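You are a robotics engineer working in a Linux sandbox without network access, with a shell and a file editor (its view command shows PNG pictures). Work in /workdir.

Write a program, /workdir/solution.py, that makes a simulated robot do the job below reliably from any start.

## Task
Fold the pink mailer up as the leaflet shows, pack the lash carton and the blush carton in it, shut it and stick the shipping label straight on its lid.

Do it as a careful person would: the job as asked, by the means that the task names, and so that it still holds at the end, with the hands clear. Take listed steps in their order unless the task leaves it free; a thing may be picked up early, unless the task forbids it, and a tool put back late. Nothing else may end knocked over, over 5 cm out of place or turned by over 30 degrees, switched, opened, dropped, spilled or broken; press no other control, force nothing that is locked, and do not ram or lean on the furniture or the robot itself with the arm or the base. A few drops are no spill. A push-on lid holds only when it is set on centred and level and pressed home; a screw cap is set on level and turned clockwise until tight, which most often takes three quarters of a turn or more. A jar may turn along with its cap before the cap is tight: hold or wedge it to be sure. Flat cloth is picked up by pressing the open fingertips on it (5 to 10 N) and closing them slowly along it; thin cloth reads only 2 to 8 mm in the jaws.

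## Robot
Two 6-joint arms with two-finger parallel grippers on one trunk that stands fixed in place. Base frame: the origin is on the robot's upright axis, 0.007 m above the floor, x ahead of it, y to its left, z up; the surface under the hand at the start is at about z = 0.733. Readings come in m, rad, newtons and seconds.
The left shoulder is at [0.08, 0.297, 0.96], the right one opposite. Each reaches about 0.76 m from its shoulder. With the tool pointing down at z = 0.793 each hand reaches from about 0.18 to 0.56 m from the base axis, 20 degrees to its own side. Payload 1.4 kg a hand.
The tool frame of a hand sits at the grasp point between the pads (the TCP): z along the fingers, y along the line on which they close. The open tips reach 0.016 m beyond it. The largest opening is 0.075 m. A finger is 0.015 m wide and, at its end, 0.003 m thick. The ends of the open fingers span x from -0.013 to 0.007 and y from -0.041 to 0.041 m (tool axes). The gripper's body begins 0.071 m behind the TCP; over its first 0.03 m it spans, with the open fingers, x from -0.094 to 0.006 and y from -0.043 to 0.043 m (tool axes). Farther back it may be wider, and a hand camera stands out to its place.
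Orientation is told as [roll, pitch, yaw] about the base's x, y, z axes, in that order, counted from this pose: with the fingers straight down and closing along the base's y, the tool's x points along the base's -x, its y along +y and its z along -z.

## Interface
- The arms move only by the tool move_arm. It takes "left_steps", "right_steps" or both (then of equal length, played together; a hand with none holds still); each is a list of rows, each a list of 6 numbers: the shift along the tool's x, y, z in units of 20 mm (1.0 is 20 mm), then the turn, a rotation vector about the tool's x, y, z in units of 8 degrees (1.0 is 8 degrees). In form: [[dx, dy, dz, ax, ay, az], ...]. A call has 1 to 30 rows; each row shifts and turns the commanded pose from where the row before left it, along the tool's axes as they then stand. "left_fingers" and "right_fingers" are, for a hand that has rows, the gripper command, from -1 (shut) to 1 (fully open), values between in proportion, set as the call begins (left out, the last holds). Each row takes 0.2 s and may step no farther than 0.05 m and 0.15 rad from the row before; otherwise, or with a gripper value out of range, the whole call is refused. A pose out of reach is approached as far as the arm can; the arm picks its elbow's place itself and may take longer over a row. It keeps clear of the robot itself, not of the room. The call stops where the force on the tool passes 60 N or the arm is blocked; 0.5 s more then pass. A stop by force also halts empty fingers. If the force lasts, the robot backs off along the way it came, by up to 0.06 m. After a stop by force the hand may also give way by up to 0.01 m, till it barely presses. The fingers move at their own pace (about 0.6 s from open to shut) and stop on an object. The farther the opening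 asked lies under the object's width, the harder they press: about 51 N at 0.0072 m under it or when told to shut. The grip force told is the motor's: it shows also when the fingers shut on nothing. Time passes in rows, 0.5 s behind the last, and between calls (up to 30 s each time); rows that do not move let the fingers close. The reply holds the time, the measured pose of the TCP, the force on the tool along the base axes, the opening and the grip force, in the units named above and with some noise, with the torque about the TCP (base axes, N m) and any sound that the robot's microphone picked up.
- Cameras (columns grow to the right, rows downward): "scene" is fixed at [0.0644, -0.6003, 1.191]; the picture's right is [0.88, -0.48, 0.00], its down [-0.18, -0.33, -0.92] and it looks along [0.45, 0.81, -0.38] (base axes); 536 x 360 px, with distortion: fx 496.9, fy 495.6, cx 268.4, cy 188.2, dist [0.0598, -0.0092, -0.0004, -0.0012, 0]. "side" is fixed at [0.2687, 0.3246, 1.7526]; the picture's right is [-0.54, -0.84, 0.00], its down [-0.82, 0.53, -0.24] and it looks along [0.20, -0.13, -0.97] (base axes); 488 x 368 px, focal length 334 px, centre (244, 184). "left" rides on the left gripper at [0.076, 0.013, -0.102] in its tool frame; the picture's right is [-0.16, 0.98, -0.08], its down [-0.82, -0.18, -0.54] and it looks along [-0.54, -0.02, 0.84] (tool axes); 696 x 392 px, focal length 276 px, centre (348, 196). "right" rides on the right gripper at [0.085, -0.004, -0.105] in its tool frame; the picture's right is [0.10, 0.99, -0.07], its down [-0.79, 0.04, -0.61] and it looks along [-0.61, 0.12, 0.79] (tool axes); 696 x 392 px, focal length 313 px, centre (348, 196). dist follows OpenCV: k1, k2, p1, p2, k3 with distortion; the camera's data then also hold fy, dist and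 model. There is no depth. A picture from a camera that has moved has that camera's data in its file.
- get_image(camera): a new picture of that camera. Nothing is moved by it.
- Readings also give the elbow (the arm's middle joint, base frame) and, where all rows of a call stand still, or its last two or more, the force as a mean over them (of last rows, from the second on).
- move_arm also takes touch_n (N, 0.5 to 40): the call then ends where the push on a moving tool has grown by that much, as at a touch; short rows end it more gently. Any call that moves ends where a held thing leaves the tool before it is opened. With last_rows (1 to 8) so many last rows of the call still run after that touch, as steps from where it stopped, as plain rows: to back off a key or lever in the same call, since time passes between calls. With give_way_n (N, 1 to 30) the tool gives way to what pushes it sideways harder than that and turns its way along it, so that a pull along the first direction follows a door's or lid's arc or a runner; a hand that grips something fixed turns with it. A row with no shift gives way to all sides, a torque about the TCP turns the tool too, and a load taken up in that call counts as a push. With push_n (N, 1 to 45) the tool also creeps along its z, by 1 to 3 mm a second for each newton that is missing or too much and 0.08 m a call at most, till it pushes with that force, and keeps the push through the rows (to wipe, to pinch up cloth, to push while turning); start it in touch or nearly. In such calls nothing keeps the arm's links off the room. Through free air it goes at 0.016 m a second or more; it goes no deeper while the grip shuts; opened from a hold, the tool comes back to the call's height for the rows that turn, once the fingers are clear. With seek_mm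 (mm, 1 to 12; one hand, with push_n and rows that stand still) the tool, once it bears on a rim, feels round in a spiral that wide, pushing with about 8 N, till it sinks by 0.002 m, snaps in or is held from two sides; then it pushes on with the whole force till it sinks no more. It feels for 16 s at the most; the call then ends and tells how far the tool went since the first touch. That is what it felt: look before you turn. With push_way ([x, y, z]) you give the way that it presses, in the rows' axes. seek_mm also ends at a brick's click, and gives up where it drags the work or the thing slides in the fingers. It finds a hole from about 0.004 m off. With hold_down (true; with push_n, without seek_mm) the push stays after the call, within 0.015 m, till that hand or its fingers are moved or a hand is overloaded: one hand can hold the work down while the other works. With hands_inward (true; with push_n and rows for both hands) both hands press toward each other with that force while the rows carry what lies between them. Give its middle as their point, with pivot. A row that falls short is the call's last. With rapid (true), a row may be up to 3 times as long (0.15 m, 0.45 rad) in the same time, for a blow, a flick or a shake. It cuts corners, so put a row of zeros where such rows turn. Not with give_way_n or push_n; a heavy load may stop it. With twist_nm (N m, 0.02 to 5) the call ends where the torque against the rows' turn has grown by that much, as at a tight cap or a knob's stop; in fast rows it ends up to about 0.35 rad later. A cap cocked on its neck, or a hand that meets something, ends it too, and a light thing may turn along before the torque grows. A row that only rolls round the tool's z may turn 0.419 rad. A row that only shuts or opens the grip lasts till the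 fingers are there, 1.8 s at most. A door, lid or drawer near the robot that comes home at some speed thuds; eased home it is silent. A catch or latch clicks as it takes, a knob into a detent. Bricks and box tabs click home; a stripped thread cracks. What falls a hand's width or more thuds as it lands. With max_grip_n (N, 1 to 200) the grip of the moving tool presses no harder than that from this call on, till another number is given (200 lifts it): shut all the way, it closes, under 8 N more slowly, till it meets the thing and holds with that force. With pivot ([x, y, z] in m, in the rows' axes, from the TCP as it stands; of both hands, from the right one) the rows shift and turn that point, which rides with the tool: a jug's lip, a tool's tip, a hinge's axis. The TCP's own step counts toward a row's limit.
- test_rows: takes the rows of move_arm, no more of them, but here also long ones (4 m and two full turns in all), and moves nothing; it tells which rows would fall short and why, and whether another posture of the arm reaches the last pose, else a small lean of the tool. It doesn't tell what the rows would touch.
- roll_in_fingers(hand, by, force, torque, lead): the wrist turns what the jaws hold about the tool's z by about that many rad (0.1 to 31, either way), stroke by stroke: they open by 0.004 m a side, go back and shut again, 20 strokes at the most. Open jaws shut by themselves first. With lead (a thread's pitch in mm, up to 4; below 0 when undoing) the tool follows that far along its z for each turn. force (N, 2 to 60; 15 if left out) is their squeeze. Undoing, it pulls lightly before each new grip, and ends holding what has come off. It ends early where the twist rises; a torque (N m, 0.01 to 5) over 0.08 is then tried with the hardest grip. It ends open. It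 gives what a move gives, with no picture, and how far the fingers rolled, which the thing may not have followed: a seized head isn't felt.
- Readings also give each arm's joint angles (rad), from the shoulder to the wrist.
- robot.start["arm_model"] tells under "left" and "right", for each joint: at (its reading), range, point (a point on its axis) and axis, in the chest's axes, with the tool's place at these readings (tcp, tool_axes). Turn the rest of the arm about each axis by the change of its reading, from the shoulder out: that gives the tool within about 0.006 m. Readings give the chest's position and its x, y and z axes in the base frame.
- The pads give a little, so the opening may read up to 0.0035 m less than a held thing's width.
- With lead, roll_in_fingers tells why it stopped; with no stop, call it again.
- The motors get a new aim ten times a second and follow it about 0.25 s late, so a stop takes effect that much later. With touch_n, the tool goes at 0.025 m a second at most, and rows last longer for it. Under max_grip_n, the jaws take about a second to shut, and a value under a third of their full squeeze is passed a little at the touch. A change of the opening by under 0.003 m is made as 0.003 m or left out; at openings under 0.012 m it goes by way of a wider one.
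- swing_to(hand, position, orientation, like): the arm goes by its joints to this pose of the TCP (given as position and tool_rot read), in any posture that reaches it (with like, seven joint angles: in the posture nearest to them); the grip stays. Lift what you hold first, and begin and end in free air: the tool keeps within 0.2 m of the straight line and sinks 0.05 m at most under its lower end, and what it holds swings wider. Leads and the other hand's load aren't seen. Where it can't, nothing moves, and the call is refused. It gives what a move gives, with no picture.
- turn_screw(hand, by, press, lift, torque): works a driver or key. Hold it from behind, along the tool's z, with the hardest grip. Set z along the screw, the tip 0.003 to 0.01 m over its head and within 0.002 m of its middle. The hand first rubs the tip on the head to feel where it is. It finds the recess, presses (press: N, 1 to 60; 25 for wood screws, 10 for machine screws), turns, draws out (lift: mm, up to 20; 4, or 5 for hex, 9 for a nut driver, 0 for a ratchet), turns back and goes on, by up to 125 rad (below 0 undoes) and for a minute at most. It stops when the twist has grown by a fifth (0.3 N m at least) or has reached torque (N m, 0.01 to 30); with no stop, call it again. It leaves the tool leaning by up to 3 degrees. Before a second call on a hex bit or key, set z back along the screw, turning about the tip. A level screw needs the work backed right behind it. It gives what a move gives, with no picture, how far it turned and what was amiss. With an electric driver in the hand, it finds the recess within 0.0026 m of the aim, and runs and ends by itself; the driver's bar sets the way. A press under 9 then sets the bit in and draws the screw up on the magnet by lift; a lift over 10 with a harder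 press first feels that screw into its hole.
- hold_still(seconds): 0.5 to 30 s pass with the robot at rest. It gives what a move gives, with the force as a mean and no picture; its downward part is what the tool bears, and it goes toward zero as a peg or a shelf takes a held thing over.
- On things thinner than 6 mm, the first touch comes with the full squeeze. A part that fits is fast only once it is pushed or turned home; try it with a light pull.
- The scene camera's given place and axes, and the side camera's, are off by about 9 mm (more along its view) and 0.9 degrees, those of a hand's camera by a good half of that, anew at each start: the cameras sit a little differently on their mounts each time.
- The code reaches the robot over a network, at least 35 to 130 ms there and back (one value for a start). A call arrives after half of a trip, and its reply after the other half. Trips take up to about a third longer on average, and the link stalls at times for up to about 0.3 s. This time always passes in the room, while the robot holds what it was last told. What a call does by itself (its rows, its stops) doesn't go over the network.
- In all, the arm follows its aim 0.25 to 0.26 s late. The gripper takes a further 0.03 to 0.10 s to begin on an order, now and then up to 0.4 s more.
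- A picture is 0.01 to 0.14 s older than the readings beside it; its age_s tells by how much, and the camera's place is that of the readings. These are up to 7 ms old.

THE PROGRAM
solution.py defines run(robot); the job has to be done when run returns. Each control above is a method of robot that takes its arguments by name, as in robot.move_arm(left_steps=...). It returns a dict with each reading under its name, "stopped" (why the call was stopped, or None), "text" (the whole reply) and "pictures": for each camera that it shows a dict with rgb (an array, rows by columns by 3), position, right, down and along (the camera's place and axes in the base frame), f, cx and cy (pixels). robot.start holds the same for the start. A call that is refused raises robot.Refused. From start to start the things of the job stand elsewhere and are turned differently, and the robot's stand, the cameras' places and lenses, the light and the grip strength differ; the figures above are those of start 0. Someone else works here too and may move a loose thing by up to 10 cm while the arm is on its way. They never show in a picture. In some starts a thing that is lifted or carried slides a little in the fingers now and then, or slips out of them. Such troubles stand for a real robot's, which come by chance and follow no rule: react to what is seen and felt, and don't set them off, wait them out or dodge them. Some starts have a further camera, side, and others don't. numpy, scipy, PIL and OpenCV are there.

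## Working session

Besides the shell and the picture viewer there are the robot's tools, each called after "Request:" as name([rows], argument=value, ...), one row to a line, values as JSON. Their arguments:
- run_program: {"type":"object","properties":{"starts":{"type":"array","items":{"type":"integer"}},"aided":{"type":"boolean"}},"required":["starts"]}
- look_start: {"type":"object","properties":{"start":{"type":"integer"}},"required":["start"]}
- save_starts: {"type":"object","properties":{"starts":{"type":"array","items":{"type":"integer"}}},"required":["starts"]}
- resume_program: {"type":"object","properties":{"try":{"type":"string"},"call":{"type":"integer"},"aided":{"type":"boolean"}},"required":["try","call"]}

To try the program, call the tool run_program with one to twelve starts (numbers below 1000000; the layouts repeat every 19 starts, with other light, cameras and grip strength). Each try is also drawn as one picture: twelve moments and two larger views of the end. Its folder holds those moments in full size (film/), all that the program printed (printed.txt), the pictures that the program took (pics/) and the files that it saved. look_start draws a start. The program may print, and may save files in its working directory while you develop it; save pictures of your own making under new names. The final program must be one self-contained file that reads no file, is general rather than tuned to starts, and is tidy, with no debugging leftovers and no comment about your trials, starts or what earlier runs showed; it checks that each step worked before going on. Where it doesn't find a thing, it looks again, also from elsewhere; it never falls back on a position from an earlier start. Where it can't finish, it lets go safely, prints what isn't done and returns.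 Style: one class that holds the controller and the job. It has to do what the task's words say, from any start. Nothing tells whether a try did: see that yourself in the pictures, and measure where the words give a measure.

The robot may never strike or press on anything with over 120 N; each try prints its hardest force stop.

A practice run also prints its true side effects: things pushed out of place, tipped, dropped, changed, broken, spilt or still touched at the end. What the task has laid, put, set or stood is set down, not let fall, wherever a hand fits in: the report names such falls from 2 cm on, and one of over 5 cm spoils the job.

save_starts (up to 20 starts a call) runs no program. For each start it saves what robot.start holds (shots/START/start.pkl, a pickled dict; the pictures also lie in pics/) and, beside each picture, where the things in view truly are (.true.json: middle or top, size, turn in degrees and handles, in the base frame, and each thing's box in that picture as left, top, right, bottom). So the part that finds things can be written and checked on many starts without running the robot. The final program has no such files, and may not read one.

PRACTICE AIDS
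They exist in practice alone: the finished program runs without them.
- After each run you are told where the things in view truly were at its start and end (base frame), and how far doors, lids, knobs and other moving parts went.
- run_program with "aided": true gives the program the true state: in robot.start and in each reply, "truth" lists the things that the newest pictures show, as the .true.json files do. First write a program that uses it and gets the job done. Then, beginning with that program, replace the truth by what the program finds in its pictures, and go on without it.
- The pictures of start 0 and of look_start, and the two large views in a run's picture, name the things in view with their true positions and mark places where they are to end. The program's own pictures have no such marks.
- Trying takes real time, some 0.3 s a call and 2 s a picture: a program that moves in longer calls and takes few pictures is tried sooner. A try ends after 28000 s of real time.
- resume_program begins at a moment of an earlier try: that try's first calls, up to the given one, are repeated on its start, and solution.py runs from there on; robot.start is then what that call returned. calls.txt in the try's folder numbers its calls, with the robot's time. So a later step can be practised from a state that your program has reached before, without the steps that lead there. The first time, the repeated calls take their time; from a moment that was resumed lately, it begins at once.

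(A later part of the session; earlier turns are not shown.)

```bash
cd /workdir; cat src/c_see.py | sed -n 1,135p; grep -n "get_image" runs/099_start301/calls.txt | sed -n '68,84p' | cut -c1-100; cat t60.py
```

```text
    # ---------------------------------------------------------------- the table and the loose things

    def learn_colours(self, views):
        """Notes how the table and the flat blank look to the camera that took these views."""
        points, ways = along_edges(OUTLINE, 8)
        found = {12: [], -12: []}
        for view in views:
            for out in found:
                pixels, depth = project(view, carry(self.box, points + out * np.cross(ways, (0, 0, 1))))
                colours = sample(log_colour(view["rgb"]), pixels[None])[0]
                found[out] += list(colours[in_view(view, pixels, depth) & (colours.max(1) > 4.6)])
        self.colours[views[0]["name"]] = [np.median(c - np.mean(c, 1)[:, None], 0) + np.median(c) for c in found.values()]

    def hues(self, view):
        """How much redder, bluer and brighter than the table each pixel is, in logs."""
        red, green, blue = np.moveaxis(log_colour(view["rgb"]) - self.colours[view["name"]][0], 2, 0)
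        return red - green, blue - green, green

    def align_camera(self, view):
        """Corrects a fixed camera's pose on the flat blank; a camera that doesn't see it well is left unused."""
        blank, contrast = self.spot_blank(view)
        if np.linalg.norm(carry(blank, (0, 250, 0)) - carry(self.box, (0, 250, 0))) > 80:
            blank = self.box
        traced = self.trace_blank(view, blank, (10, 6, 4, 3), 5)
        if traced:
            view["eye"] = self.fixed_eye[view["name"]] = self.box @ traced[0]
            self.learn_colours([view])

    def mosaic(self, views, images, height, darkest=70):
        """The mean of images, one for each view, laid out at a height over the table; and how many views saw each place."""
        total, count = 0, 0
        for view, image in zip(views, images):
            layers, seen = self.top_view(view, np.dstack([image, view["rgb"].max(2)]).astype(np.float32), self.table + height)
            seen &= layers[..., -1] > darkest
            total, count = total + layers[..., :-1] * seen[..., None], count + seen
        return np.float32(total / np.maximum(count, 1)[..., None]), count

    def find_table(self, views):
        """Finds the table's near left corner; the frame there has x along the left edge and y to the left."""
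        colour, count = self.mosaic(views, (np.dstack(self.hues(view)) * [3, 3, 1] for view in views), 0)
        colour[(count == 0) | (colour[..., 0] > 0.3)] = np.nan

        def steps(yaw, places, axis):
            """The typical change of colour across each line of a turned grid."""
            x, y = np.tensordot(turn(2, yaw)[:2, :2], places, 1)
            values = np.moveaxis(sample(colour, np.dstack([y + 800, x]) / 5), axis, 0)
            return np.linalg.norm(np.median(np.nan_to_num(values[3:] - values[:-3]), 1), axis=1)

        near = {yaw: steps(yaw, np.mgrid[80:420:5, -450:450:10], 0) for yaw in np.arange(-35, 36) * DEG}
        yaw = max(near, key=lambda key: near[key].max())
        ahead = 90 + 5 * near[yaw].argmax()
        left = steps(yaw, np.mgrid[ahead + 20:ahead + 400:10, 250:900:5], 1)
        self.corner = level_pose(0, 0, self.table, yaw) @ pose((ahead, 255 + 5 * left.argmax() if left.max() > 0.12 else 800, 0))

    def table_margin(self, points):
        """How far the outermost of the points lies inside the table's near and left edges."""
        return (carry(invert(self.corner), points)[..., :2] * [1, -1]).min()

    def carton_pixels(self, view, name):
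        """The pixels of a carton's own colour, and those of the yellow stripe that both cartons have."""
        red, blue, _ = self.hues(view)
        own = (blue > 0.45) & (red > 0.12) & (blue - red > 0.17) if name == "lash" else (red > 0.25) & (blue < -0.2)
        return own & (view["rgb"].max(2) > 45), (blue < -0.3) & (red > -0.05)

    def spot_carton(self, views, name):
        """Roughly where a carton lies on the table, or None."""
        votes, count = self.mosaic(views, (self.carton_pixels(view, name)[0] for view in views), 12)
        votes = cv2.blur(votes[..., 0] * np.minimum(count, 4) ** 0.25, (9, 9))[:165, 100:]
        row, col = np.unravel_index(votes.argmax(), votes.shape)
        return pose((5 * row, 5 * col - 300, self.table)) if votes.max() > 0.3 else None

    def measure_carton(self, view, name, about):
        """A carton's frame (x along it, on its underside) and size, if a hand's view shows it whole near a frame."""
        own, stripe = self.carton_pixels(view, name)
        whole = cv2.morphologyEx(np.uint8(own | stripe), cv2.MORPH_CLOSE, np.ones((7, 7), np.uint8))
        whole = cv2.morphologyEx(whole, cv2.MORPH_OPEN, np.ones((3, 3), np.uint8))
        labels, count = ndimage.label(whole)
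        sizes = np.bincount(labels[own], minlength=count + 1)[1:]
        for index in np.argsort(-sizes)[:(sizes > 150).sum()]:
            hull = cv2.convexHull(np.argwhere(labels == index + 1)[:, ::-1].astype(np.float32))[:, 0]
            area, footprint = cv2.intersectConvexConvex(
                *(np.float32(on_plane(view, hull, about[2, 3] + z)) for z in (0, CARTON_HEIGHT)))
            if area > 1000 and in_view(view, hull, np.inf, 1).all():
                (x, y), size, angle = cv2.minAreaRect(footprint)
                frame = level_pose(x, y, about[2, 3], (angle + 90 * (size[1] > size[0])) * DEG)
                size = np.sort(size)[::-1]
                if np.abs(size / CARTONS[name] - 1).max() < 0.2 and np.linalg.norm((frame - about)[:2, 3]) < 160:
                    return frame, size
        return None

    def trace_label(self, views, frame, reaches=(12, 6, 3), hidden=-12):
        """Fits the label's frame, within its plane, to its edges beyond y = hidden; None if they aren't there."""
        points, ways = along_edges(LABEL, 3)
        for view in views:
            view.update(image=np.minimum(3 * self.hues(view)[2], 1.5), usable=self.unhidden[view["name"]])

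        def moved(x):
            return frame @ level_pose(10 * x[0], 10 * x[1], 0, 0.2 * x[2])

        def choose(view, x):
            here, ahead = (project(view, carry(moved(x), p))[0] for p in (points, points + ways))
            return unit(ahead - here)[:, ::-1] * [-1, 1], points[:, 1] > hidden

        x, fitted, shown = follow_edges(views, lambda x: carry(moved(x), points * (1 + x[3] / 100)), choose, 4, reaches)
        return moved(x) if fitted.sum() > max(30, 0.7 * shown.sum()) else None

    def spot_label(self, view):
        """The frame of the label on its dark feeder, with y toward the feeder's back, if a hand's view shows it."""
        red, blue, light = self.hues(view)
        white = np.clip(8 * (blue - red - 0.03), 0, 1) * (light > -0.15) * (red < 0.06)
        image = (white - np.clip(-4 * (light + 0.1), 0, 1)) * self.unhidden[view["name"]]
        image, seen = self.top_view(view, np.float32(image), self.table + FEEDER_HEIGHT)
        x, y, yaw, contrast = match_shape((image * seen)[:150, :160], LABEL * 0.9, FEEDER_TOP, range(-168, -10, 4))
        frame = level_pose(x, y, self.table + FEEDER_HEIGHT, yaw)
        steep = unit(view["eye"][:3, 3] - frame[:3, 3])[2] > 0.5
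        return self.trace_label([view], frame) if contrast > 1.1 and steep else None

    def pointing(self, hand, target, distance):
        """A path point from which the hand's camera sees a place just beyond the open fingertips."""
        heading = np.arctan2(target[1] - 300 * SIDE[hand], target[0] - 60) / DEG
        rots = {lean: aimed(slant(lean, heading), -slant(90, heading)) for lean in range(-10, 61, 7)}
        points = {lean: spot(BASE, target - rot @ [15 - 0.5 * distance, 0, distance], rot) for lean, rot in rots.items()}
        return points[max(points, key=lambda lean: self.ease(hand, points[lean]) - abs(lean - 4) / 3)]

    def look_from(self, **points):
        """Takes hands, with open jaws, to path points; gives their cameras' views from there."""
        self.move(fingers=dict.fromkeys(points, 75), speed=220, **{hand: [point] for hand, point in points.items()})
        return [self.look(hand) for hand in points]

    def sight_carton(self, name, views):
        """Notes where the views show a carton; tells whether they do."""
        rough = self.spot_carton(views, name)
        if rough is not None:
            nearest = sorted(views, key=lambda view: np.linalg.norm((view["eye"] - rough)[:2, 3]))
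            found = (self.measure_carton(view, name, rough) for view in nearest)
211:211 315.9 s get_image
212:212 316.1 s get_image
213:213 316.2 s get_image
214:214 316.4 s get_image
221:221 329.8 s get_image
222:222 330.0 s get_image
223:223 330.1 s get_image
224:224 330.3 s get_image
236:236 350.5 s get_image
237:237 350.7 s get_image
238:238 350.9 s get_image
239:239 351.0 s get_image
253:253 373.0 s get_image
254:254 373.2 s get_image
255:255 373.3 s get_image
256:256 373.5 s get_image
266:266 392.0 s get_image
import sys,glob,cv2,numpy as np
def sheet(run,cam,sel,name,cols=3,sc=.6):
    fs=sorted(glob.glob(f'runs/{run}/pics/*_{cam}.png'))[sel]; F=[]
    for f in fs:
        im=cv2.resize(cv2.imread(f),None,fx=sc,fy=sc,interpolation=cv2.INTER_AREA); cv2.putText(im,f.split('/')[-1],(3,14),0,.45,(0,255,0)); F.append(im)
    F+=[F[0]*0]*(-len(F)%cols); cv2.imwrite(name,np.vstack([np.hstack(F[i:i+cols]) for i in range(0,len(F),cols)]))
if __name__=='__main__':
    a=sys.argv; sheet(a[1],a[2],eval('np.s_['+a[3]+']'),a[4] if len(a)>4 else 'v/a.png')
```

```bash
cd /workdir && H='lbe|lfe|llw|rlw|l' ./x.sh 099_start303 128 210 | head -70; H='rbe|rfe|llw|rlw|l|riw|row|rwt' ./x.sh 099_start306 262 303 | head -30
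```

```text
128 swung l[-6 1 -5] w9.2 r[0 -4 -6] w2.1 box[2 -31 53] 1 tilt50 bw=34 fw=107
129 lid l[-6 0 -5] w2.1 r[0 -4 -5] w2.1 box[1 -31 54] 1 tilt50 bw=35 fw=107
130 bend (126, -4, 10, 6) l[-3 -5 -9] w2.4 r[7 -5 -12] w3.0 box[6 -19 31] 6 tilt10 bw=134 fw=52 low=-6 lwt=5
131 bend (140, -14, 11, 7) l[-1 -4 -7] w2.4 r[7 -4 -2] w3.2 box[5 -4 13] 6 tilt5 bw=138 fw=59
132 bend (142, -42, 4, 18) l[-1 -1 -6] w2.3 r[1 2 -1] w2.2 box[1 0 0] 2 bw=142 fw=61
133 bend (148, -50, 3, 26) l[-1 2 -2] w2.2 r[2 3 -1] w2.2 box[1 0 0] 2 bw=145 fw=61
134 held l[-1 -4 -18] w2.3 r[1 3 -1] w2.2 box[0 0 0] 2 bw=161 fw=61
135 bend (100, -26, 0.5, 0) l[-5 -6 -7] w2.1 r[0 4 0] w2.2 box[-1 0 0] 2 bw=103 fw=62
136 off l[-3 0 -2] w40.1 box[0 0 0] 2 bw=89 fw=61 rbe=-33
== state 144 walls
147 grip l[-1 2 0] w2.2 box[2 4 0] -1 bw=86 fw=61
149 hold l[-1 9 1] w2.2 box[4 8 0] 0 bw=86 fw=84
155 at r[2 -1 -3] w0.0 box[2 -0 0] 0 bw=86 fw=84 rbe=-33 BENT{'r': 4}
156 90 r[-8 6 8] w0.0 box[2 -0 0] -0 bw=83 fw=84 rbe=110
157 140 r[-2 14 12] w0.0 box[2 -0 0] -0 bw=79 fw=84 rbe=166
158 off r[1 1 0] w0.0 box[2 -0 0] -0 bw=80 fw=85 rbe=86
165 at r[0 1 -1] w0.0 box[3 -0 0] -0 bw=80 fw=85 rbe=86
166 90 r[-4 -6 1] w0.0 box[2 0 0] 1 bw=80 fw=85 rbe=86 rfe=104
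167 140 r[6 -8 -2] w0.0 box[2 0 0] 1 bw=80 fw=86 rbe=86 rfe=172
168 off r[2 3 -1] w0.0 box[2 0 0] 1 bw=80 fw=85 rbe=86 rfe=90
176 astride r[2 -2 -1] w34.0 box[0 -0 0] -0 bw=80 fw=89 rbe=86 rfe=90
178 pulled r[0 4 3] w4.3 box[3 1 0] -2 bw=92 fw=88 rbe=88 rfe=90
180 by r[4 3 0] w66.3 box[-1 -1 0] -1 bw=89 fw=88 rbe=86 rfe=90
182 lifted l[-3 1 -7] w2.7 box[4 -16 42] -4 tilt6 bw=85 fw=40 rbe=86 rfe=90
183 at r[2 4 1] w66.3 box[4 -16 42] -4 tilt6 bw=85 fw=40 rbe=86 rfe=90
185 pinch r[-7 5 6] w2.2 l[-7 -3 -10] w2.1 box[-4 -13 1] 0 tilt1 bw=84 fw=92 rbe=86 rfe=90 riw=5 row=28 rwt=6
186 up r[-4 3 4] w2.1 l[-6 -5 -10] w2.1 box[-4 -14 1] 0 tilt1 bw=84 fw=92 rbe=90 rfe=90 row=90 rwt=3
188 off r[-1 5 0] w30.1 l[-8 -5 -10] w2.1 box[-5 -16 0] 0 bw=84 fw=92 rbe=86 rfe=90 row=44
194 under r[2 3 -2] w0.0 box[2 -0 0] 0 bw=84 fw=92 rbe=86 rfe=90 row=44
195 up r[-3 2 3] w0.0 box[2 -0 0] 0 bw=84 fw=92 rbe=90 rfe=90 riw=4 row=90 rwt=4
196 open r[-6 4 1] w63.5 box[2 -0 0] 0 bw=84 fw=92 rbe=90 rfe=90 riw=8 row=90 rwt=13
197 55 r[3 0 -1] w63.5 box[2 -0 0] -0 bw=84 fw=92 rbe=90 rfe=90 riw=14 row=90 rwt=39
198 105 r[3 2 1] w58.6 box[2 -0 0] -0 bw=84 fw=92 rbe=90 rfe=90 riw=38 row=90 rwt=68
199 48 r[5 -5 -10] w47.6 box[2 -0 0] -0 bw=84 fw=91 rbe=90 rfe=90 riw=73 row=90 rwt=70
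200 38 r[4 -9 -11] w37.7 box[2 -0 0] -0 bw=84 fw=91 rbe=90 rfe=90 riw=86 row=90 rwt=71
201 29 r[0 -6 -6] w28.9 box[1 1 0] 0 bw=84 fw=91 rbe=89 rfe=90 riw=91 row=89 rwt=71
202 soft 24 r[2 -5 -6] w8.8 box[4 1 0] -0 bw=84 fw=91 rbe=90 rfe=90 riw=112 row=90 rwt=68
203 pressed 14 r[2 -5 3] w8.7 box[4 1 0] -0 bw=84 fw=91 rbe=90 rfe=90 riw=112 row=90 rwt=68
204 pressed 22 r[7 -6 1] w8.8 box[4 1 0] -0 bw=84 fw=91 rbe=90 rfe=90 riw=112 row=90 rwt=68
205 pressed 30 r[8 -4 -2] w8.8 box[4 1 0] -0 bw=84 fw=91 rbe=90 rfe=90 riw=112 row=90 rwt=69
262 pressed 14 l[2 -12 4] w8.8 box[2 0 0] -2 bw=89 fw=90 lbe=90 lfe=90 liw=108 low=90 lwt=72
263 pressed 22 l[1 -14 1] w8.8 box[2 0 0] -2 bw=89 fw=90 lbe=90 lfe=90 liw=108 low=90 lwt=72
 ! 264 387.0 ["left hand out of reach, approached as far as the arm can: row 2 (row 2: the arm would meet the robot's body; short by 0.009 m and 0.035
TROUBLE lock_side:1409 <build_side:1712 a move fell short (out of reach)
 ! 266 389.3 ["left hand out of reach, approached as far as the arm can: row 1 (row 1: the arm would meet the robot's body; short by 0.022 m and 0.0 r
 ! 271 398.0 ['stopped in row 2 (left hand): the held thing left the tool; the commanded pose is now the measured one']
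283 grip r[1 0 1] w2.4 box[0 4 1] 0 tilt1 bw=89 fw=88 liw=100 low=90 lwt=79
285 hold r[2 -4 1] w2.4 box[-0 -6 0] -0 bw=89 fw=90 lfe=90 lwt=79
 ! 292 425.7 ['heard: click, click']
292 6 l[-1 -3 4] w0.0 box[1 0 0] -1 bw=89 fw=90 liw=97 low=90 lwt=82
293 15 l[1 -2 4] w0.0 box[1 0 0] -1 bw=89 fw=90 liw=94 low=90 lwt=86
294 25 l[-3 -3 0] w0.0 box[1 0 0] -1 bw=89 fw=90 liw=94 low=90 lwt=87
295 off box[1 0 0] -1 bw=89 fw=90 liw=93 low=90 lwt=86
== state 303 lside
 lash [-380. 141. 8.] -123 0 blush [-485. 46. 9.] -152 0 shipping [301. 17. 75.] -47 0
```

```bash
cd /workdir && cat t70.py | head -30; python3 t70.py 099_start303 201 207 right; python3 t70.py 099_start306 183 189 right; grep -n "sli" rep.py | cut -c1-400 | head -5
```

```text
from lib import *
import sys
L=pickle.load(open(f'runs/{sys.argv[1]}/log.pkl','rb'))
for name,k,r,st in L:
    if name in('move_arm','hold_still') and int(sys.argv[2])<=r['n']<=int(sys.argv[3]):
        d=pickle.loads(st); j=MailerJob.__new__(MailerJob); j.reading=r; s=str(r['n'])
        for h in sys.argv[4:]:
            q=j.read_joints(h); c=arm_joints(h,d['aim'][h])[0]; F=arm_frames(h,q); p=carry(F[6],TIP)
            J=np.array([joint_torques(F,p,e[:3],e[3:]) for e in np.eye(6)]).T; w=np.linalg.solve(J,(c-q)*STIFFNESS); R=d['box'][:3,:3].T
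            s+=f" q{(q/DEG).round()} d{((c-q)/DEG).round()} F{R@w[:3]} T{R@w[3:]/100} gap{np.linalg.norm((d['aim'][h]-F[6])[:3,3]):.0f}"
        print(s.replace('.  ',' ').replace('. ',' ').replace('.]',']').replace('  ',' '))
201 q[ 42 39 21 -80 -20 -39] d[-0 0 -1 0 -1 0] F[-4.1 4.5 -1 ] T[-10.5 -11.7 -4.7] gap4
202 q[ 40 38 23 -82 -19 -37] d[ 0 -0 -1 0 -2 -0] F[-7.1 5.5 1.3] T[-14.4 -18.6 -8.1] gap13
203 q[ 41 38 23 -82 -21 -37] d[-0 5 2 3 1 1] F[ -2.3  3.6 -20.1] T[ 0.7 -7.9 -0.7] gap66
204 q[ 41 38 24 -82 -22 -37] d[-0 7 3 6 2 1] F[ -4.9  6 -27.7] T[ -7.8 -16.5 -4.1] gap100
205 q[ 41 39 24 -82 -23 -37] d[-0 9 5 10 4 1] F[ -2.5  3.2 -32.8] T[ -3.9 -13.9 -2.1] gap134
206 q[ 41 39 23 -83 -22 -37] d[-0 -0 -0 -1 -1 0] F[0.3 1 0.2] T[-0 0.2 0.6] gap8
207 q[ 42 24 22 -68 -23 -39] d[ 0 -0 -1 1 -0 -0] F[-2.8 0.9 2.7] T[-6.3 -6.8 -4 ] gap5
183 q[ 51 49 -2 -67 -26 -51] d[-0 1 0 -1 -2 1] F[-0.4 2 -2.2] T[ 1.7 -1.9 1.5] gap9
184 q[ 50 47 2 -71 -26 -49] d[-0 0 -1 0 -2 -1] F[-9.7 7.1 0.8] T[-17.1 -24.9 -12.6] gap14
185 q[ 50 47 2 -71 -26 -49] d[-0 6 3 3 0 -0] F[ -3.3  3.7 -18.9] T[ 3.3 -7.9 -3.4] gap77
186 q[ 50 47 3 -71 -26 -49] d[-0 9 4 6 2 -0] F[ -8.4  7 -27.3] T[ -5.1 -20.7 -9 ] gap117
187 q[ 50 48 2 -71 -26 -49] d[-0 11 5 8 4 0] F[ -3.2  3.9 -33.7] T[ 2.1 -10.1 -4.2] gap153
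188 q[ 50 47 2 -71 -27 -49] d[-0 1 -0 -2 -2 0] F[-2.6 3.7 -2.8] T[-1 -6 -2.1] gap11
189 q[ 52 36 0 -59 -30 -51] d[-0 -0 -0 0 0 0] F[0.2 0.5 1.9] T[-2.9 -0.3 -0.3] gap6
13:ARM={6:[('slider',box(-94,6,-43,43,-80,-57)),('wrist',rod((-44,0,-80),(-44,0,-195),31)),('cam',box(76,108,-16,16,-131,-99)),('stalk',rod((-14,0,-108),(78,0,-113),6))],
74:                W+=f'<body name="{h}f{q}" gravcomp="1"><inertial pos="0 0 -.03" mass=".07" diaginertia="3e-5 3e-5 3e-5"/><joint name="{h}f{q}" type="slide" axis="0 {q} 0" range="0 .0375" damping="300" armature="1" solreflimit="0.004 1"/>'+''.join(g(H+['tip','fing','fin','fin','fin','pad'][i],V,['arm','pad'][i==5]) for i,V in enumerate(finger(q)))+'</body>'
108:                if q[a1]+q[a2]>165*D and min(q[:2])>78*D and 5+max([0]+[v for k_,v in s.touch.items() if k_.startswith((H+'.fin',H+'.tip',H+'.sli')) and k_.endswith((h+' inner',h+' top'))])>13: s.relax[a1]=s.relax[a2]=9
```

```bash
cd /workdir && sed -n 135,190p src/c_see.py; cat > t71.py <<'E'
from lib import *
import sys
ims=[]
for run in sys.argv[1:]:
    j,V,L=replay('runs/'+run); k=0
    for v in V:
        if v['name']=='left' and v['angles']['left inner']>80:
            p=carry(invert(v['box']),v['reading']['left_position']*np.array(1e3))
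            if np.linalg.norm(p[:2]-(-25,3))<15 and p[2]<150:
                j.box=v['box']; o=[]
                for n in CARTONS:
                    r=j.measure_carton(v,n,j.box@pose((0,0,CARD))); t=v['T'][n+' carton']; F=invert(true_box(v['T']))@level_pose(*np.array(t['centre'])*1e3,t['yaw']*DEG)
                    o.append(f"{n} {r and (carry(invert(j.box),r[0][:3,3])[:2],r[1])} true {F[:2,3]} {np.array(t['size'][:2])*1e3}")
                print(run,v['n'],*o); k+=1
                if k==3 or (k==2 and '302' in run):
                    im=v['rgb'][...,::-1].copy(); m=im//3
                    m[j.carton_pixels(v,'lash')[1]]=(0,255,255); m[j.carton_pixels(v,'lash')[0]]=(255,0,0); m[j.carton_pixels(v,'blush')[0]]=(0,0,255)
                    ims.append(np.hstack([im,m]))
                if k==3: break
cv2.imwrite('v/a.png',np.vstack(ims[:2]))
E
python3 t71.py 099_start301 099_start302 | sed 's/array//g'
```

```text
            found = (self.measure_carton(view, name, rough) for view in nearest)
            self.cartons[name] = next(filter(None, found), (rough, CARTONS[name]))
        return rough is not None

    def look_round(self, views):
        """Adds to the hands' views until the table, both cartons and the label are found; aligns the fixed cameras."""
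        for hand in SIDE:
            self.learn_colours(views[hand])
        for index, place in enumerate(ROUNDS):
            for view in self.look_from(**{hand: self.hover(hand, *place, self.middle) for hand in SIDE}):
                views[view["name"]].append(view)
            for camera in set(self.fixed_eye) - set(self.colours):
                self.align_camera(self.look(camera))
            label = self.spot_label(views["right"][-1])
            self.label = self.label if label is None else label
            if index and all([self.sight_carton(name, views["left"]) for name in CARTONS]) and self.label is not None:
                return self.find_table(views["left"] + views["right"])
        raise RuntimeError("the label or a carton was not found")

    def find_carton(self, name):
        """Looks at a carton from close above, searching for it if it isn't where it was last seen."""
        for place in (None, None, *ROUNDS):
            if place and not self.sight_carton(name, self.look_from(left=self.hover("left", *place, self.middle))):
                continue
            for distance in (95, 150, 95):
                before = self.cartons[name][0]
                views = self.look_from(left=self.pointing("left", before[:3, 3], distance))
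                found = self.measure_carton(views[0], name, before)
                if found:
                    self.cartons[name] = found
                    if np.linalg.norm((found[0] - before)[:2, 3]) < 40:
                        return found
                elif not self.sight_carton(name, views) and distance > 100:
                    break
        raise RuntimeError(f"the {name} carton was not found")

    def find_label(self):
        """Looks at the label from close above, searching for it if it isn't where it was last seen."""
        for place in (None, None, *ROUNDS):
            if place:
                label = self.spot_label(*self.look_from(right=self.hover("right", *place, self.middle)))
                if label is None:
                    continue
                self.label = label
            label = self.spot_label(*self.look_from(right=self.pointing("right", self.label[:3, 3], 80)))
            if label is not None:
                before, self.label = self.label, label
                if np.linalg.norm((label - before)[:2, 3]) < 30:
                    return
        raise RuntimeError("the label was not found on its feeder")

099_start301 273 lash None true [-384.3  -61.2] [93. 44.] blush None true [-341.8  258. ] [53. 53.]
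099_start301 295 lash (([25.2,  7.6]), ([93.1, 41.8])) true [22.1  3.6] [93. 44.] blush None true [-341.8  258. ] [53. 53.]
099_start301 313 lash (([24.7,  6.3]), ([93.4, 41.8])) true [22.1  3.6] [93. 44.] blush None true [-416.8  162.5] [53. 53.]
099_start302 304 lash None true [-458.6  150. ] [95. 45.] blush None true [-337.6  148.3] [48. 48.]
099_start302 324 lash (([23.3,  4.7]), ([92. , 43.4])) true [18.1  3.5] [95. 45.] blush None true [-337.6  148.3] [48. 48.]
099_start302 344 lash None true [19.1  4.4] [95. 45.] blush None true [-52.9   2.6] [48. 48.]
```

View /workdir/v/a.png

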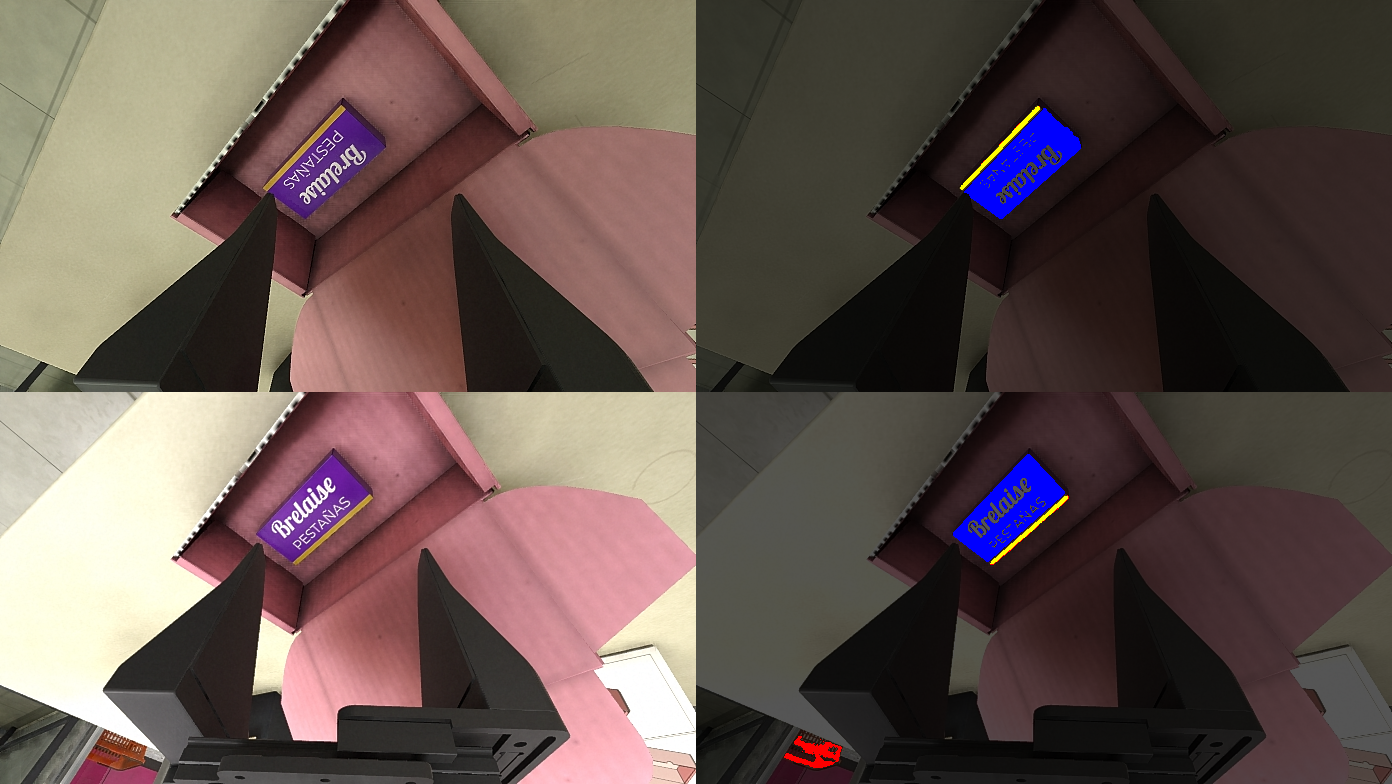

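```bash
cd /workdir && sed -i "s/if k==3 or (k==2 and '302' in run):/if k==4 or (k==3 and '302' in run):/; s/if k==3: break/if k==5: break/; s/ims.append(np.hstack(\[im,m\]))/ims.append(cv2.resize(np.hstack([im[:280,160:560],m[:280,160:560]]),None,fx=1.3,fy=1.3))/" t71.py && python3 t71.py 099_start301 099_start302 >/dev/null
```

```text
(no output)
```

View /workdir/v/a.png

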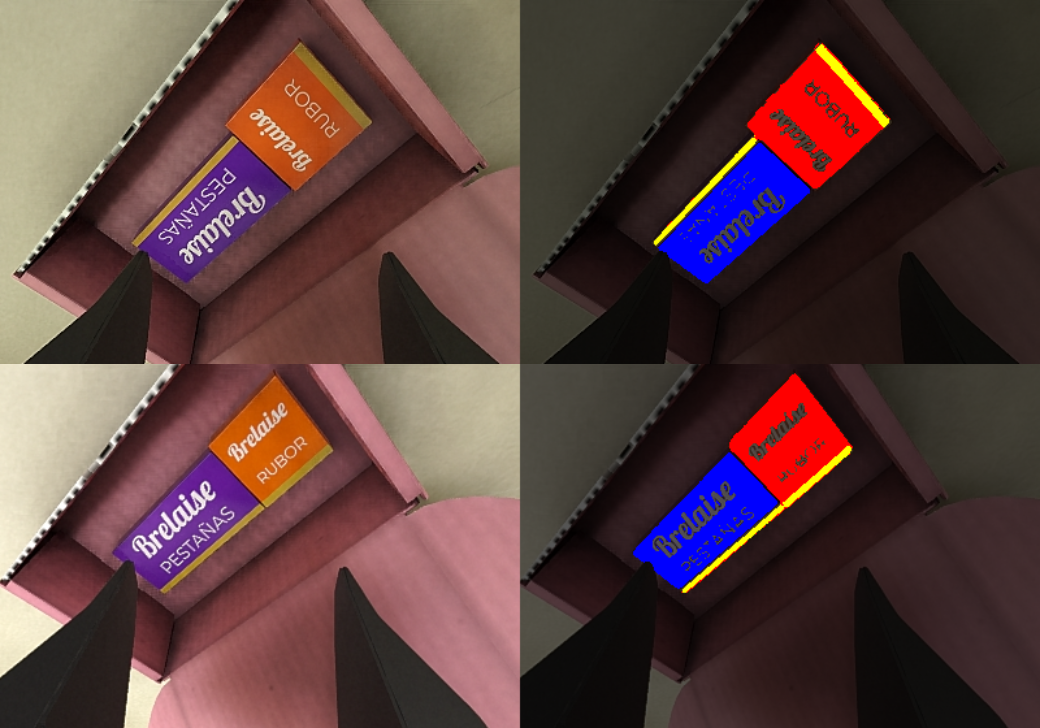

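```bash
cd /workdir && python3 - <<'E'
from ed import sub
sub('c_see','''        whole = cv2.morphologyEx(np.uint8(own | stripe), cv2.MORPH_CLOSE, np.ones((7, 7), np.uint8))
''','''        solid = {key: ndimage.binary_opening(self.carton_pixels(view, key)[0], np.ones((4, 4))) for key in CARTONS}
        away = {key: cv2.distanceTransform(np.uint8(~solid[key]), cv2.DIST_L2, 3) for key in CARTONS}
        stripe &= away[name] <= np.minimum(*away.values())
        whole = cv2.morphologyEx(np.uint8(own | stripe), cv2.MORPH_CLOSE, np.ones((7, 7), np.uint8))
''')
sub('f_pack','''        juts = {}
''','''        before, juts = self.box, {}
        if self.fit_mailer([self.evidence(view)], []) > 0.08 or np.linalg.norm((self.box - before)[:2, 3]) > 25:
            self.box = before
            raise RuntimeError("the tray is not where it was")
''')
sub('a_head','''def within_reach(''','''def on_the_way(hand, a, b, share):
    """A pose between two fingertip poses; a wide turn goes round the way that the arm's joints can."""
    if np.linalg.norm(to_rotvec(a[:3, :3].T @ b[:3, :3])) < 2:
        return between(a, b, share)
    joints = np.mean([arm_joints(hand, tip @ pose(-TIP))[0] for tip in (a, b)], 0)
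    middle = pose((a + b)[:3, 3] / 2, arm_frames(hand, joints)[6][:3, :3])
    return between(a, middle, 2 * share) if share < 0.5 else between(middle, b, 2 * share - 1)


def within_reach(''')
sub('b_core','self.command(hand, between(start, tip, i / count),','self.command(hand, on_the_way(hand, start, tip, i / count),')
sub('e_fold','''        for press in (14, 22, 30):
            if 6 < self.opening(hand) < 13 and not any("click" in sound for sound in self.heard):
                self.move(fingers={hand: 0}, squeeze=7, **{hand: [astride(12, 10, press)] * 3}); status(self, f"pressed {press}", hand)
''','''        if 6 < self.opening(hand) < 13:
            for width, press in ((0, 14), (12.5, 16), (12.5, 22)):
                if not any("click" in sound for sound in self.heard):
                    self.move(fingers={hand: width}, squeeze=7, **{hand: [astride(12, 10, press)] * 3}); status(self, f"pressed {press}", hand)
''')
s=open('t71.py').read()
s=s.replace("j.box=v['box']; o=[]","j.box=v['box']; j.angles=v['angles']; j.reading=v['reading']; dbt=j.fit_mailer([j.evidence(v)],[]); D=invert(v['box'])@j.box; o=[round(dbt,3),D[:2,3],round(yaw_of(D)/DEG,1)]")
open('t71.py','w').write(s)
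E
./b.sh 1; python3 t71.py 099_start301 099_start302 099_start306| sed 's/array//g'
```

```text
099_start301 273 0.013 [-0.6  2.7] 0.4 lash None true [-384.3  -61.2] [93. 44.] blush None true [-341.8  258. ] [53. 53.]
099_start301 295 0.022 [-0.4  3.5] 0.5 lash (([25.6,  3.8]), ([93.1, 41.8])) true [22.1  3.6] [93. 44.] blush None true [-341.8  258. ] [53. 53.]
099_start301 313 0.024 [-0.3  2.1] 0.5 lash (([25.1,  4. ]), ([93.4, 41.8])) true [22.1  3.6] [93. 44.] blush None true [-416.8  162.5] [53. 53.]
099_start301 332 0.028 [1.5 0.9] -0.1 lash (([27.6,  3.8]), ([89.9, 41.7])) true [23.1  3.5] [93. 44.] blush (([-47.7,   0.5]), ([57.1, 50.7])) true [-51.   1.] [53. 53.]
099_start301 384 0.03 [0.3 3.1] 0.4 lash (([27.9,  4.1]), ([90. , 41.6])) true [23.1  3.5] [93. 44.] blush (([-48. ,   0.7]), ([56.4, 50.7])) true [-51.   1.] [53. 53.]
099_start302 304 0.014 [1.5 0.7] 0.5 lash None true [-458.6  150. ] [95. 45.] blush None true [-337.6  148.3] [48. 48.]
099_start302 324 0.026 [2. 1.] 0.6 lash (([21.4,  3.5]), ([92. , 43.4])) true [18.1  3.5] [95. 45.] blush None true [-337.6  148.3] [48. 48.]
099_start302 344 0.03 [ 4.7 -0.3] 0.1 lash (([22.8,  4. ]), ([90. , 43.2])) true [19.1  4.4] [95. 45.] blush (([-50.7,   2.9]), ([51.4, 47.8])) true [-52.9   2.6] [48. 48.]
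099_start302 396 0.029 [ 3.5 -0.1] 0.7 lash (([22.8,  4.1]), ([90.4, 43.4])) true [19.1  4.4] [95. 45.] blush None true [-52.9   2.6] [48. 48.]
099_start302 448 0.028 [2.5 0.4] 0.7 lash (([23. ,  3.9]), ([90.4, 43.4])) true [19.1  4.4] [95. 45.] blush (([-50.9,   2.9]), ([51.4, 47.8])) true [-52.9   2.6] [48. 48.]
099_start306 307 0.018 [-0.6  2. ] -0.0 lash None true [-380.2  140.6] [89. 42.] blush None true [-484.7   46.2] [56. 56.]
099_start306 322 0.013 [1.1 1.4] -0.0 lash None true [-194.8  -19.1] [89. 42.] blush None true [-484.7   46.2] [56. 56.]
099_start306 340 0.024 [1.5 5. ] 0.4 lash (([29.4,  2.1]), ([85.9, 40.2])) true [25.1  2.1] [89. 42.] blush None true [-486.7   45.3] [56. 56.]
099_start306 366 0.022 [-0.1  2.7] 0.3 lash (([28.8,  1.8]), ([85.3, 40.3])) true [25.1  2.1] [89. 42.] blush None true [-485.7   44.3] [56. 56.]
099_start306 391 0.023 [0.7 1.7] 0.3 lash (([28.4,  1.5]), ([85.3, 40.2])) true [25.1  2.1] [89. 42.] blush None true [-486.8   42.3] [56. 56.]
```

```bash
cd /workdir && python3 - <<'E'
from ed import sub
sub('f_pack','[1][0] / 2 + 1 if name == "lash" else -self.cartons["lash"][1][0] / 2 - 1','[1][0] / 2 + 4 if name == "lash" else 2 - self.cartons["lash"][1][0] / 2')
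sub('f_pack','(-25, 3, 120)','(-14, -26, 122)')
p='dev/e30.py'; s=open(p).read(); s=s.replace("M.fit_mailer=fm;","M.fit_mailer=fm; M.evidence=lambda s,v:v;"); open(p,'w').write(s)
E
./m.sh walls n=9 nokeep=1 k=3 | grep -E "pressed|TROUBLE|DONE|GUARD|GHOST|Error" | cut -c1-200; ./b.sh 99
```

```text
DONE packed
```

Request:
run_program(starts=[303,304,305,307,308,309,311,312,313,314], aided=true)

```text
start 303: the program ran to its end; ended at 309 s after 206 calls; force stops 0; side effects: none; picture: runs/100_start303/film.png
truly, at the start (base frame, m): pink mailer middle [0.401, -0.124, 0.732], turned -99.0 degrees; lash carton middle [0.479, 0.153, 0.739], turned 37.0 degrees; pink mailer inside top [0.405, -0.125, 0.733], turned -99.0 degrees; blush carton middle [0.557, 0.27, 0.74], turned -18.0 degrees; shipping label middle [0.446, -0.536, 0.805], turned -91.0 degrees; pink mailer right outer wall middle [0.38, -0.252, 0.732], turned to -0.0 degrees (shut 90.0, open 0.0); pink mailer right front ear middle [0.296, -0.229, 0.732], turned to -0.0 degrees (shut 90.0, open 0.0); pink mailer right wall top middle [0.375, -0.287, 0.732], turned to 0.0 degrees (shut 90.0, open 0.0); pink mailer front wall middle [0.314, -0.11, 0.732], turned to 0.0 degrees (shut 90.0, open 0.0); pink mailer right back ear middle [0.467, -0.256, 0.732], turned to 0.0 degrees (shut 90.0, open 0.0); pink mailer right inner wall middle [0.369, -0.321, 0.732], turned to 0.0 degrees (shut 90.0, open 0.0); pink mailer back wall middle [0.488, -0.138, 0.732], turned to -0.0 degrees (shut 90.0, open 0.0); pink mailer right lid wing middle [0.556, -0.26, 0.732], turned to 0.0 degrees (shut 90.0, open 0.0); pink mailer left front ear middle [0.334, 0.008, 0.732], turned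 to -0.0 degrees (shut 90.0, open 0.0); pink mailer left outer wall middle [0.421, 0.004, 0.732], turned to -0.0 degrees (shut 90.0, open 0.0); pink mailer lid middle [0.573, -0.151, 0.732], turned to -0.0 degrees (shut 90.0, open 0.0)
truly, at the end (base frame, m): pink mailer middle [0.419, 0.034, 0.732], turned -87.0 degrees; lash carton middle [0.467, 0.371, 0.739], turned 9.0 degrees; pink mailer inside top [0.423, 0.034, 0.733], turned -87.0 degrees; blush carton middle [0.593, 0.349, 0.74], turned -85.0 degrees; shipping label middle [0.446, -0.536, 0.805], turned -91.0 degrees; pink mailer left lid wing middle [0.521, 0.149, 0.837], turned to 4.5 degrees (shut 90.0, open 0.0); pink mailer left inner wall middle [0.409, 0.232, 0.734], turned to 1.0 degrees (shut 90.0, open 0.0); pink mailer right inner wall middle [0.428, -0.165, 0.732], turned to -0.0 degrees (shut 90.0, open 0.0); pink mailer left wall top middle [0.41, 0.198, 0.732], turned to 1.0 degrees (shut 90.0, open 0.0); pink mailer right lid wing middle [0.533, -0.071, 0.836], turned to 0.0 degrees (shut 90.0, open 0.0); pink mailer left back ear middle [0.48, 0.157, 0.76], turned to -2.9 degrees (shut 90.0, open 0.0); pink mailer right wall top middle [0.427, -0.131, 0.732], turned to 0.1 degrees (shut 90.0, open 0.0); pink mailer right front ear middle [0.352, -0.09, 0.757], turned to -0.0 degrees (shut 90.0, open 0.0); pink mailer left outer wall middle [0.412, 0.163, 0.732], turned to 0.6 degrees (shut 90.0, open 0.0); pink mailer right back ear middle [0.491, -0.083, 0.76], turned to -1.7 degrees (shut 90.0, open 0.0); pink mailer left front ear middle [0.344, 0.15, 0.76], turned to 11.1 degrees (shut 90.0, open 0.0)
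truly, parts that move: pink mailer right outer wall turns from 90 (shut) to 0 (open) degrees: -0 at the start, -2.7 to 0.7 on the way, 0.2 at the end; pink mailer right front ear turns from 90 (shut) to 0 (open) degrees: -0 at the start, -0 to 0.1 on the way, -0 at the end; pink mailer right wall top turns from 90 (shut) to 0 (open) degrees: 0 at the start, 0 to 0.2 on the way, 0.1 at the end; pink mailer front wall turns from 90 (shut) to 0 (open) degrees: 0 at the start, 0 to 126.6 on the way, 57.4 at the end; pink mailer right back ear turns from 90 (shut) to 0 (open) degrees: 0 at the start, -1.7 to 0 on the way, -1.7 at the end; pink mailer right inner wall turns from 90 (shut) to 0 (open) degrees: 0 at the start, 0 to 0 on the way, -0 at the end; pink mailer back wall turns from 90 (shut) to 0 (open) degrees: -0 at the start, -0 to 142.8 on the way, 71.2 at the end; pink mailer right lid wing turns from 90 (shut) to 0 (open) degrees: 0 at the start, 0 to 0 on the way, 0 at the end
Trouble while raising the front and back walls: a move fell short (stopped in row 2 (left hand): the arm was blocked; the commanded pose is now the measured one).
Trouble while raising the front and back walls: the left hand missed the lid's wing.
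Trouble while raising the front and back walls: the left hand missed the lid's wing.
Trouble while raising the front and back walls: the left hand missed the lid's wing.

start 304: the program ran to its end; ended at 704 s after 498 calls; force stops 0; side effects: none; picture: runs/100_start304/film.png
truly, at the start (base frame, m): pink mailer middle [0.448, 0.125, 0.734], turned -116.0 degrees; lash carton middle [0.499, 0.513, 0.742], turned -24.0 degrees; pink mailer inside top [0.452, 0.124, 0.736], turned -116.0 degrees; blush carton middle [0.406, 0.391, 0.741], turned -83.0 degrees; shipping label middle [0.472, -0.224, 0.808], turned -63.0 degrees; pink mailer right front ear middle [0.317, 0.057, 0.734], turned to -0.0 degrees (shut 90.0, open 0.0); pink mailer right inner wall middle [0.36, -0.053, 0.734], turned to 0.0 degrees (shut 90.0, open 0.0); pink mailer right wall top middle [0.375, -0.022, 0.734], turned to 0.0 degrees (shut 90.0, open 0.0); pink mailer right outer wall middle [0.39, 0.009, 0.734], turned to -0.0 degrees (shut 90.0, open 0.0); pink mailer front wall middle [0.37, 0.164, 0.734], turned to 0.0 degrees (shut 90.0, open 0.0); pink mailer right back ear middle [0.472, -0.021, 0.734], turned to 0.0 degrees (shut 90.0, open 0.0); pink mailer left front ear middle [0.424, 0.271, 0.734], turned to -0.0 degrees (shut 90.0, open 0.0); pink mailer back wall middle [0.527, 0.086, 0.734], turned to -0.0 degrees (shut 90.0, open 0.0); pink mailer left outer wall middle [0.506, 0.242, 0.734], turned to -0.0 degrees (shut 90.0, open 0.0); pink mailer left wall top middle [0.521, 0.273, 0.734], turned to 0.0 degrees (shut 90.0, open 0.0); pink mailer right lid wing middle [0.556, -0.051, 0.734], turned to 0.0 degrees (shut 90.0, open 0.0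)
truly, at the end (base frame, m): pink mailer middle [0.448, 0.079, 0.734], turned -77.0 degrees; lash carton middle [0.461, 0.037, 0.745], turned -77.0 degrees; pink mailer inside top [0.452, 0.08, 0.736], turned -77.0 degrees; blush carton middle [0.442, 0.109, 0.744], turned 13.0 degrees; shipping label middle [0.472, -0.224, 0.808], turned -63.0 degrees; pink mailer right lid wing middle [0.466, -0.007, 0.816], turned to 88.9 degrees (shut 90.0, open 0.0); pink mailer left wall top middle [0.426, 0.174, 0.799], turned to 66.2 degrees (shut 90.0, open 0.0); pink mailer left lid wing middle [0.428, 0.159, 0.816], turned to 99.4 degrees (shut 90.0, open 0.0); pink mailer right wall top middle [0.47, -0.014, 0.798], turned to 87.8 degrees (shut 90.0, open 0.0); label feeder middle [0.508, -0.206, 0.77], turned -63.0 degrees; pink mailer right front ear middle [0.439, -0.021, 0.764], turned to 89.5 degrees (shut 90.0, open 0.0); pink mailer right outer wall middle [0.47, -0.017, 0.766], turned to 89.6 degrees (shut 90.0, open 0.0); pink mailer left outer wall middle [0.426, 0.176, 0.766], turned to 87.4 degrees (shut 90.0, open 0.0); pink mailer right inner wall middle [0.469, -0.01, 0.767], turned to 91.5 degrees (shut 90.0, open 0.0); pink mailer left inner wall middle [0.431, 0.155, 0.774], turned to 82.9 degrees (shut 90.0, open 0.0); pink mailer tuck flap middle [0.395, 0.066, 0.86], turned to 57.3 degrees (shut 90.0, open 0.0)
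truly, parts that move: pink mailer right front ear turns from 90 (shut) to 0 (open) degrees: -0 at the start, -1.7 to 168.4 on the way, 89.5 at the end; pink mailer right inner wall turns from 90 (shut) to 0 (open) degrees: 0 at the start, 0 to 109.6 on the way, 91.5 at the end; pink mailer right wall top turns from 90 (shut) to 0 (open) degrees: 0 at the start, 0 to 97.9 on the way, 87.8 at the end; pink mailer right outer wall turns from 90 (shut) to 0 (open) degrees: -0 at the start, -1.1 to 90.4 on the way, 89.6 at the end; pink mailer front wall turns from 90 (shut) to 0 (open) degrees: 0 at the start, 0 to 119.4 on the way, 90.9 at the end; pink mailer right back ear turns from 90 (shut) to 0 (open) degrees: 0 at the start, -43.7 to 160.8 on the way, 89.5 at the end; pink mailer left front ear turns from 90 (shut) to 0 (open) degrees: -0 at the start, -0 to 153.5 on the way, 89.5 at the end; pink mailer back wall turns from 90 (shut) to 0 (open) degrees: -0 at the start, -0 to 162.3 on the way, 91.2 at the end
Trouble while folding the left side: the inner wall did not lock.
Trouble while shutting the lid: the lid is not home.
Trouble while shutting the lid: the lid stands half open.
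Trouble while shutting the lid: the lid stands half open.
Trouble while shutting the lid: the lid stands half open.

start 305: the program ran to its end; ended at 578 s after 551 calls; force stops 0; side effects: none; picture: runs/100_start305/film.png
truly, at the start (base frame, m): pink mailer middle [0.48, -0.071, 0.751], turned 98.0 degrees; lash carton middle [0.362, 0.16, 0.759], turned -79.0 degrees; pink mailer inside top [0.476, -0.072, 0.753], turned 98.0 degrees; blush carton middle [0.524, 0.339, 0.758], turned 86.0 degrees; shipping label middle [0.455, -0.429, 0.825], turned -96.0 degrees; pink mailer lid middle [0.307, -0.094, 0.751], turned to -0.0 degrees (shut 90.0, open 0.0); pink mailer tuck flap middle [0.225, -0.105, 0.751], turned to -0.0 degrees (shut 90.0, open 0.0); pink mailer left lid wing middle [0.321, -0.204, 0.751], turned to 0.0 degrees (shut 90.0, open 0.0); pink mailer back wall middle [0.393, -0.083, 0.751], turned to -0.0 degrees (shut 90.0, open 0.0); pink mailer left back ear middle [0.41, -0.202, 0.751], turned to 0.0 degrees (shut 90.0, open 0.0); pink mailer right lid wing middle [0.292, 0.015, 0.751], turned to 0.0 degrees (shut 90.0, open 0.0); pink mailer right back ear middle [0.378, 0.036, 0.751], turned to 0.0 degrees (shut 90.0, open 0.0); pink mailer left outer wall middle [0.497, -0.2, 0.751], turned to -0.0 degrees (shut 90.0, open 0.0); pink mailer left wall top middle [0.502, -0.235, 0.751], turned to 0.0 degrees (shut 90.0, open 0.0); pink mailer right outer wall middle [0.463, 0.058, 0.751], turned to -0.0 degrees (shut 90.0, open 0.0); pink mailer left inner wall middle [0.507, -0.268, 0.751], turned to 0.0 degrees (shut 90.0, open 0.0)
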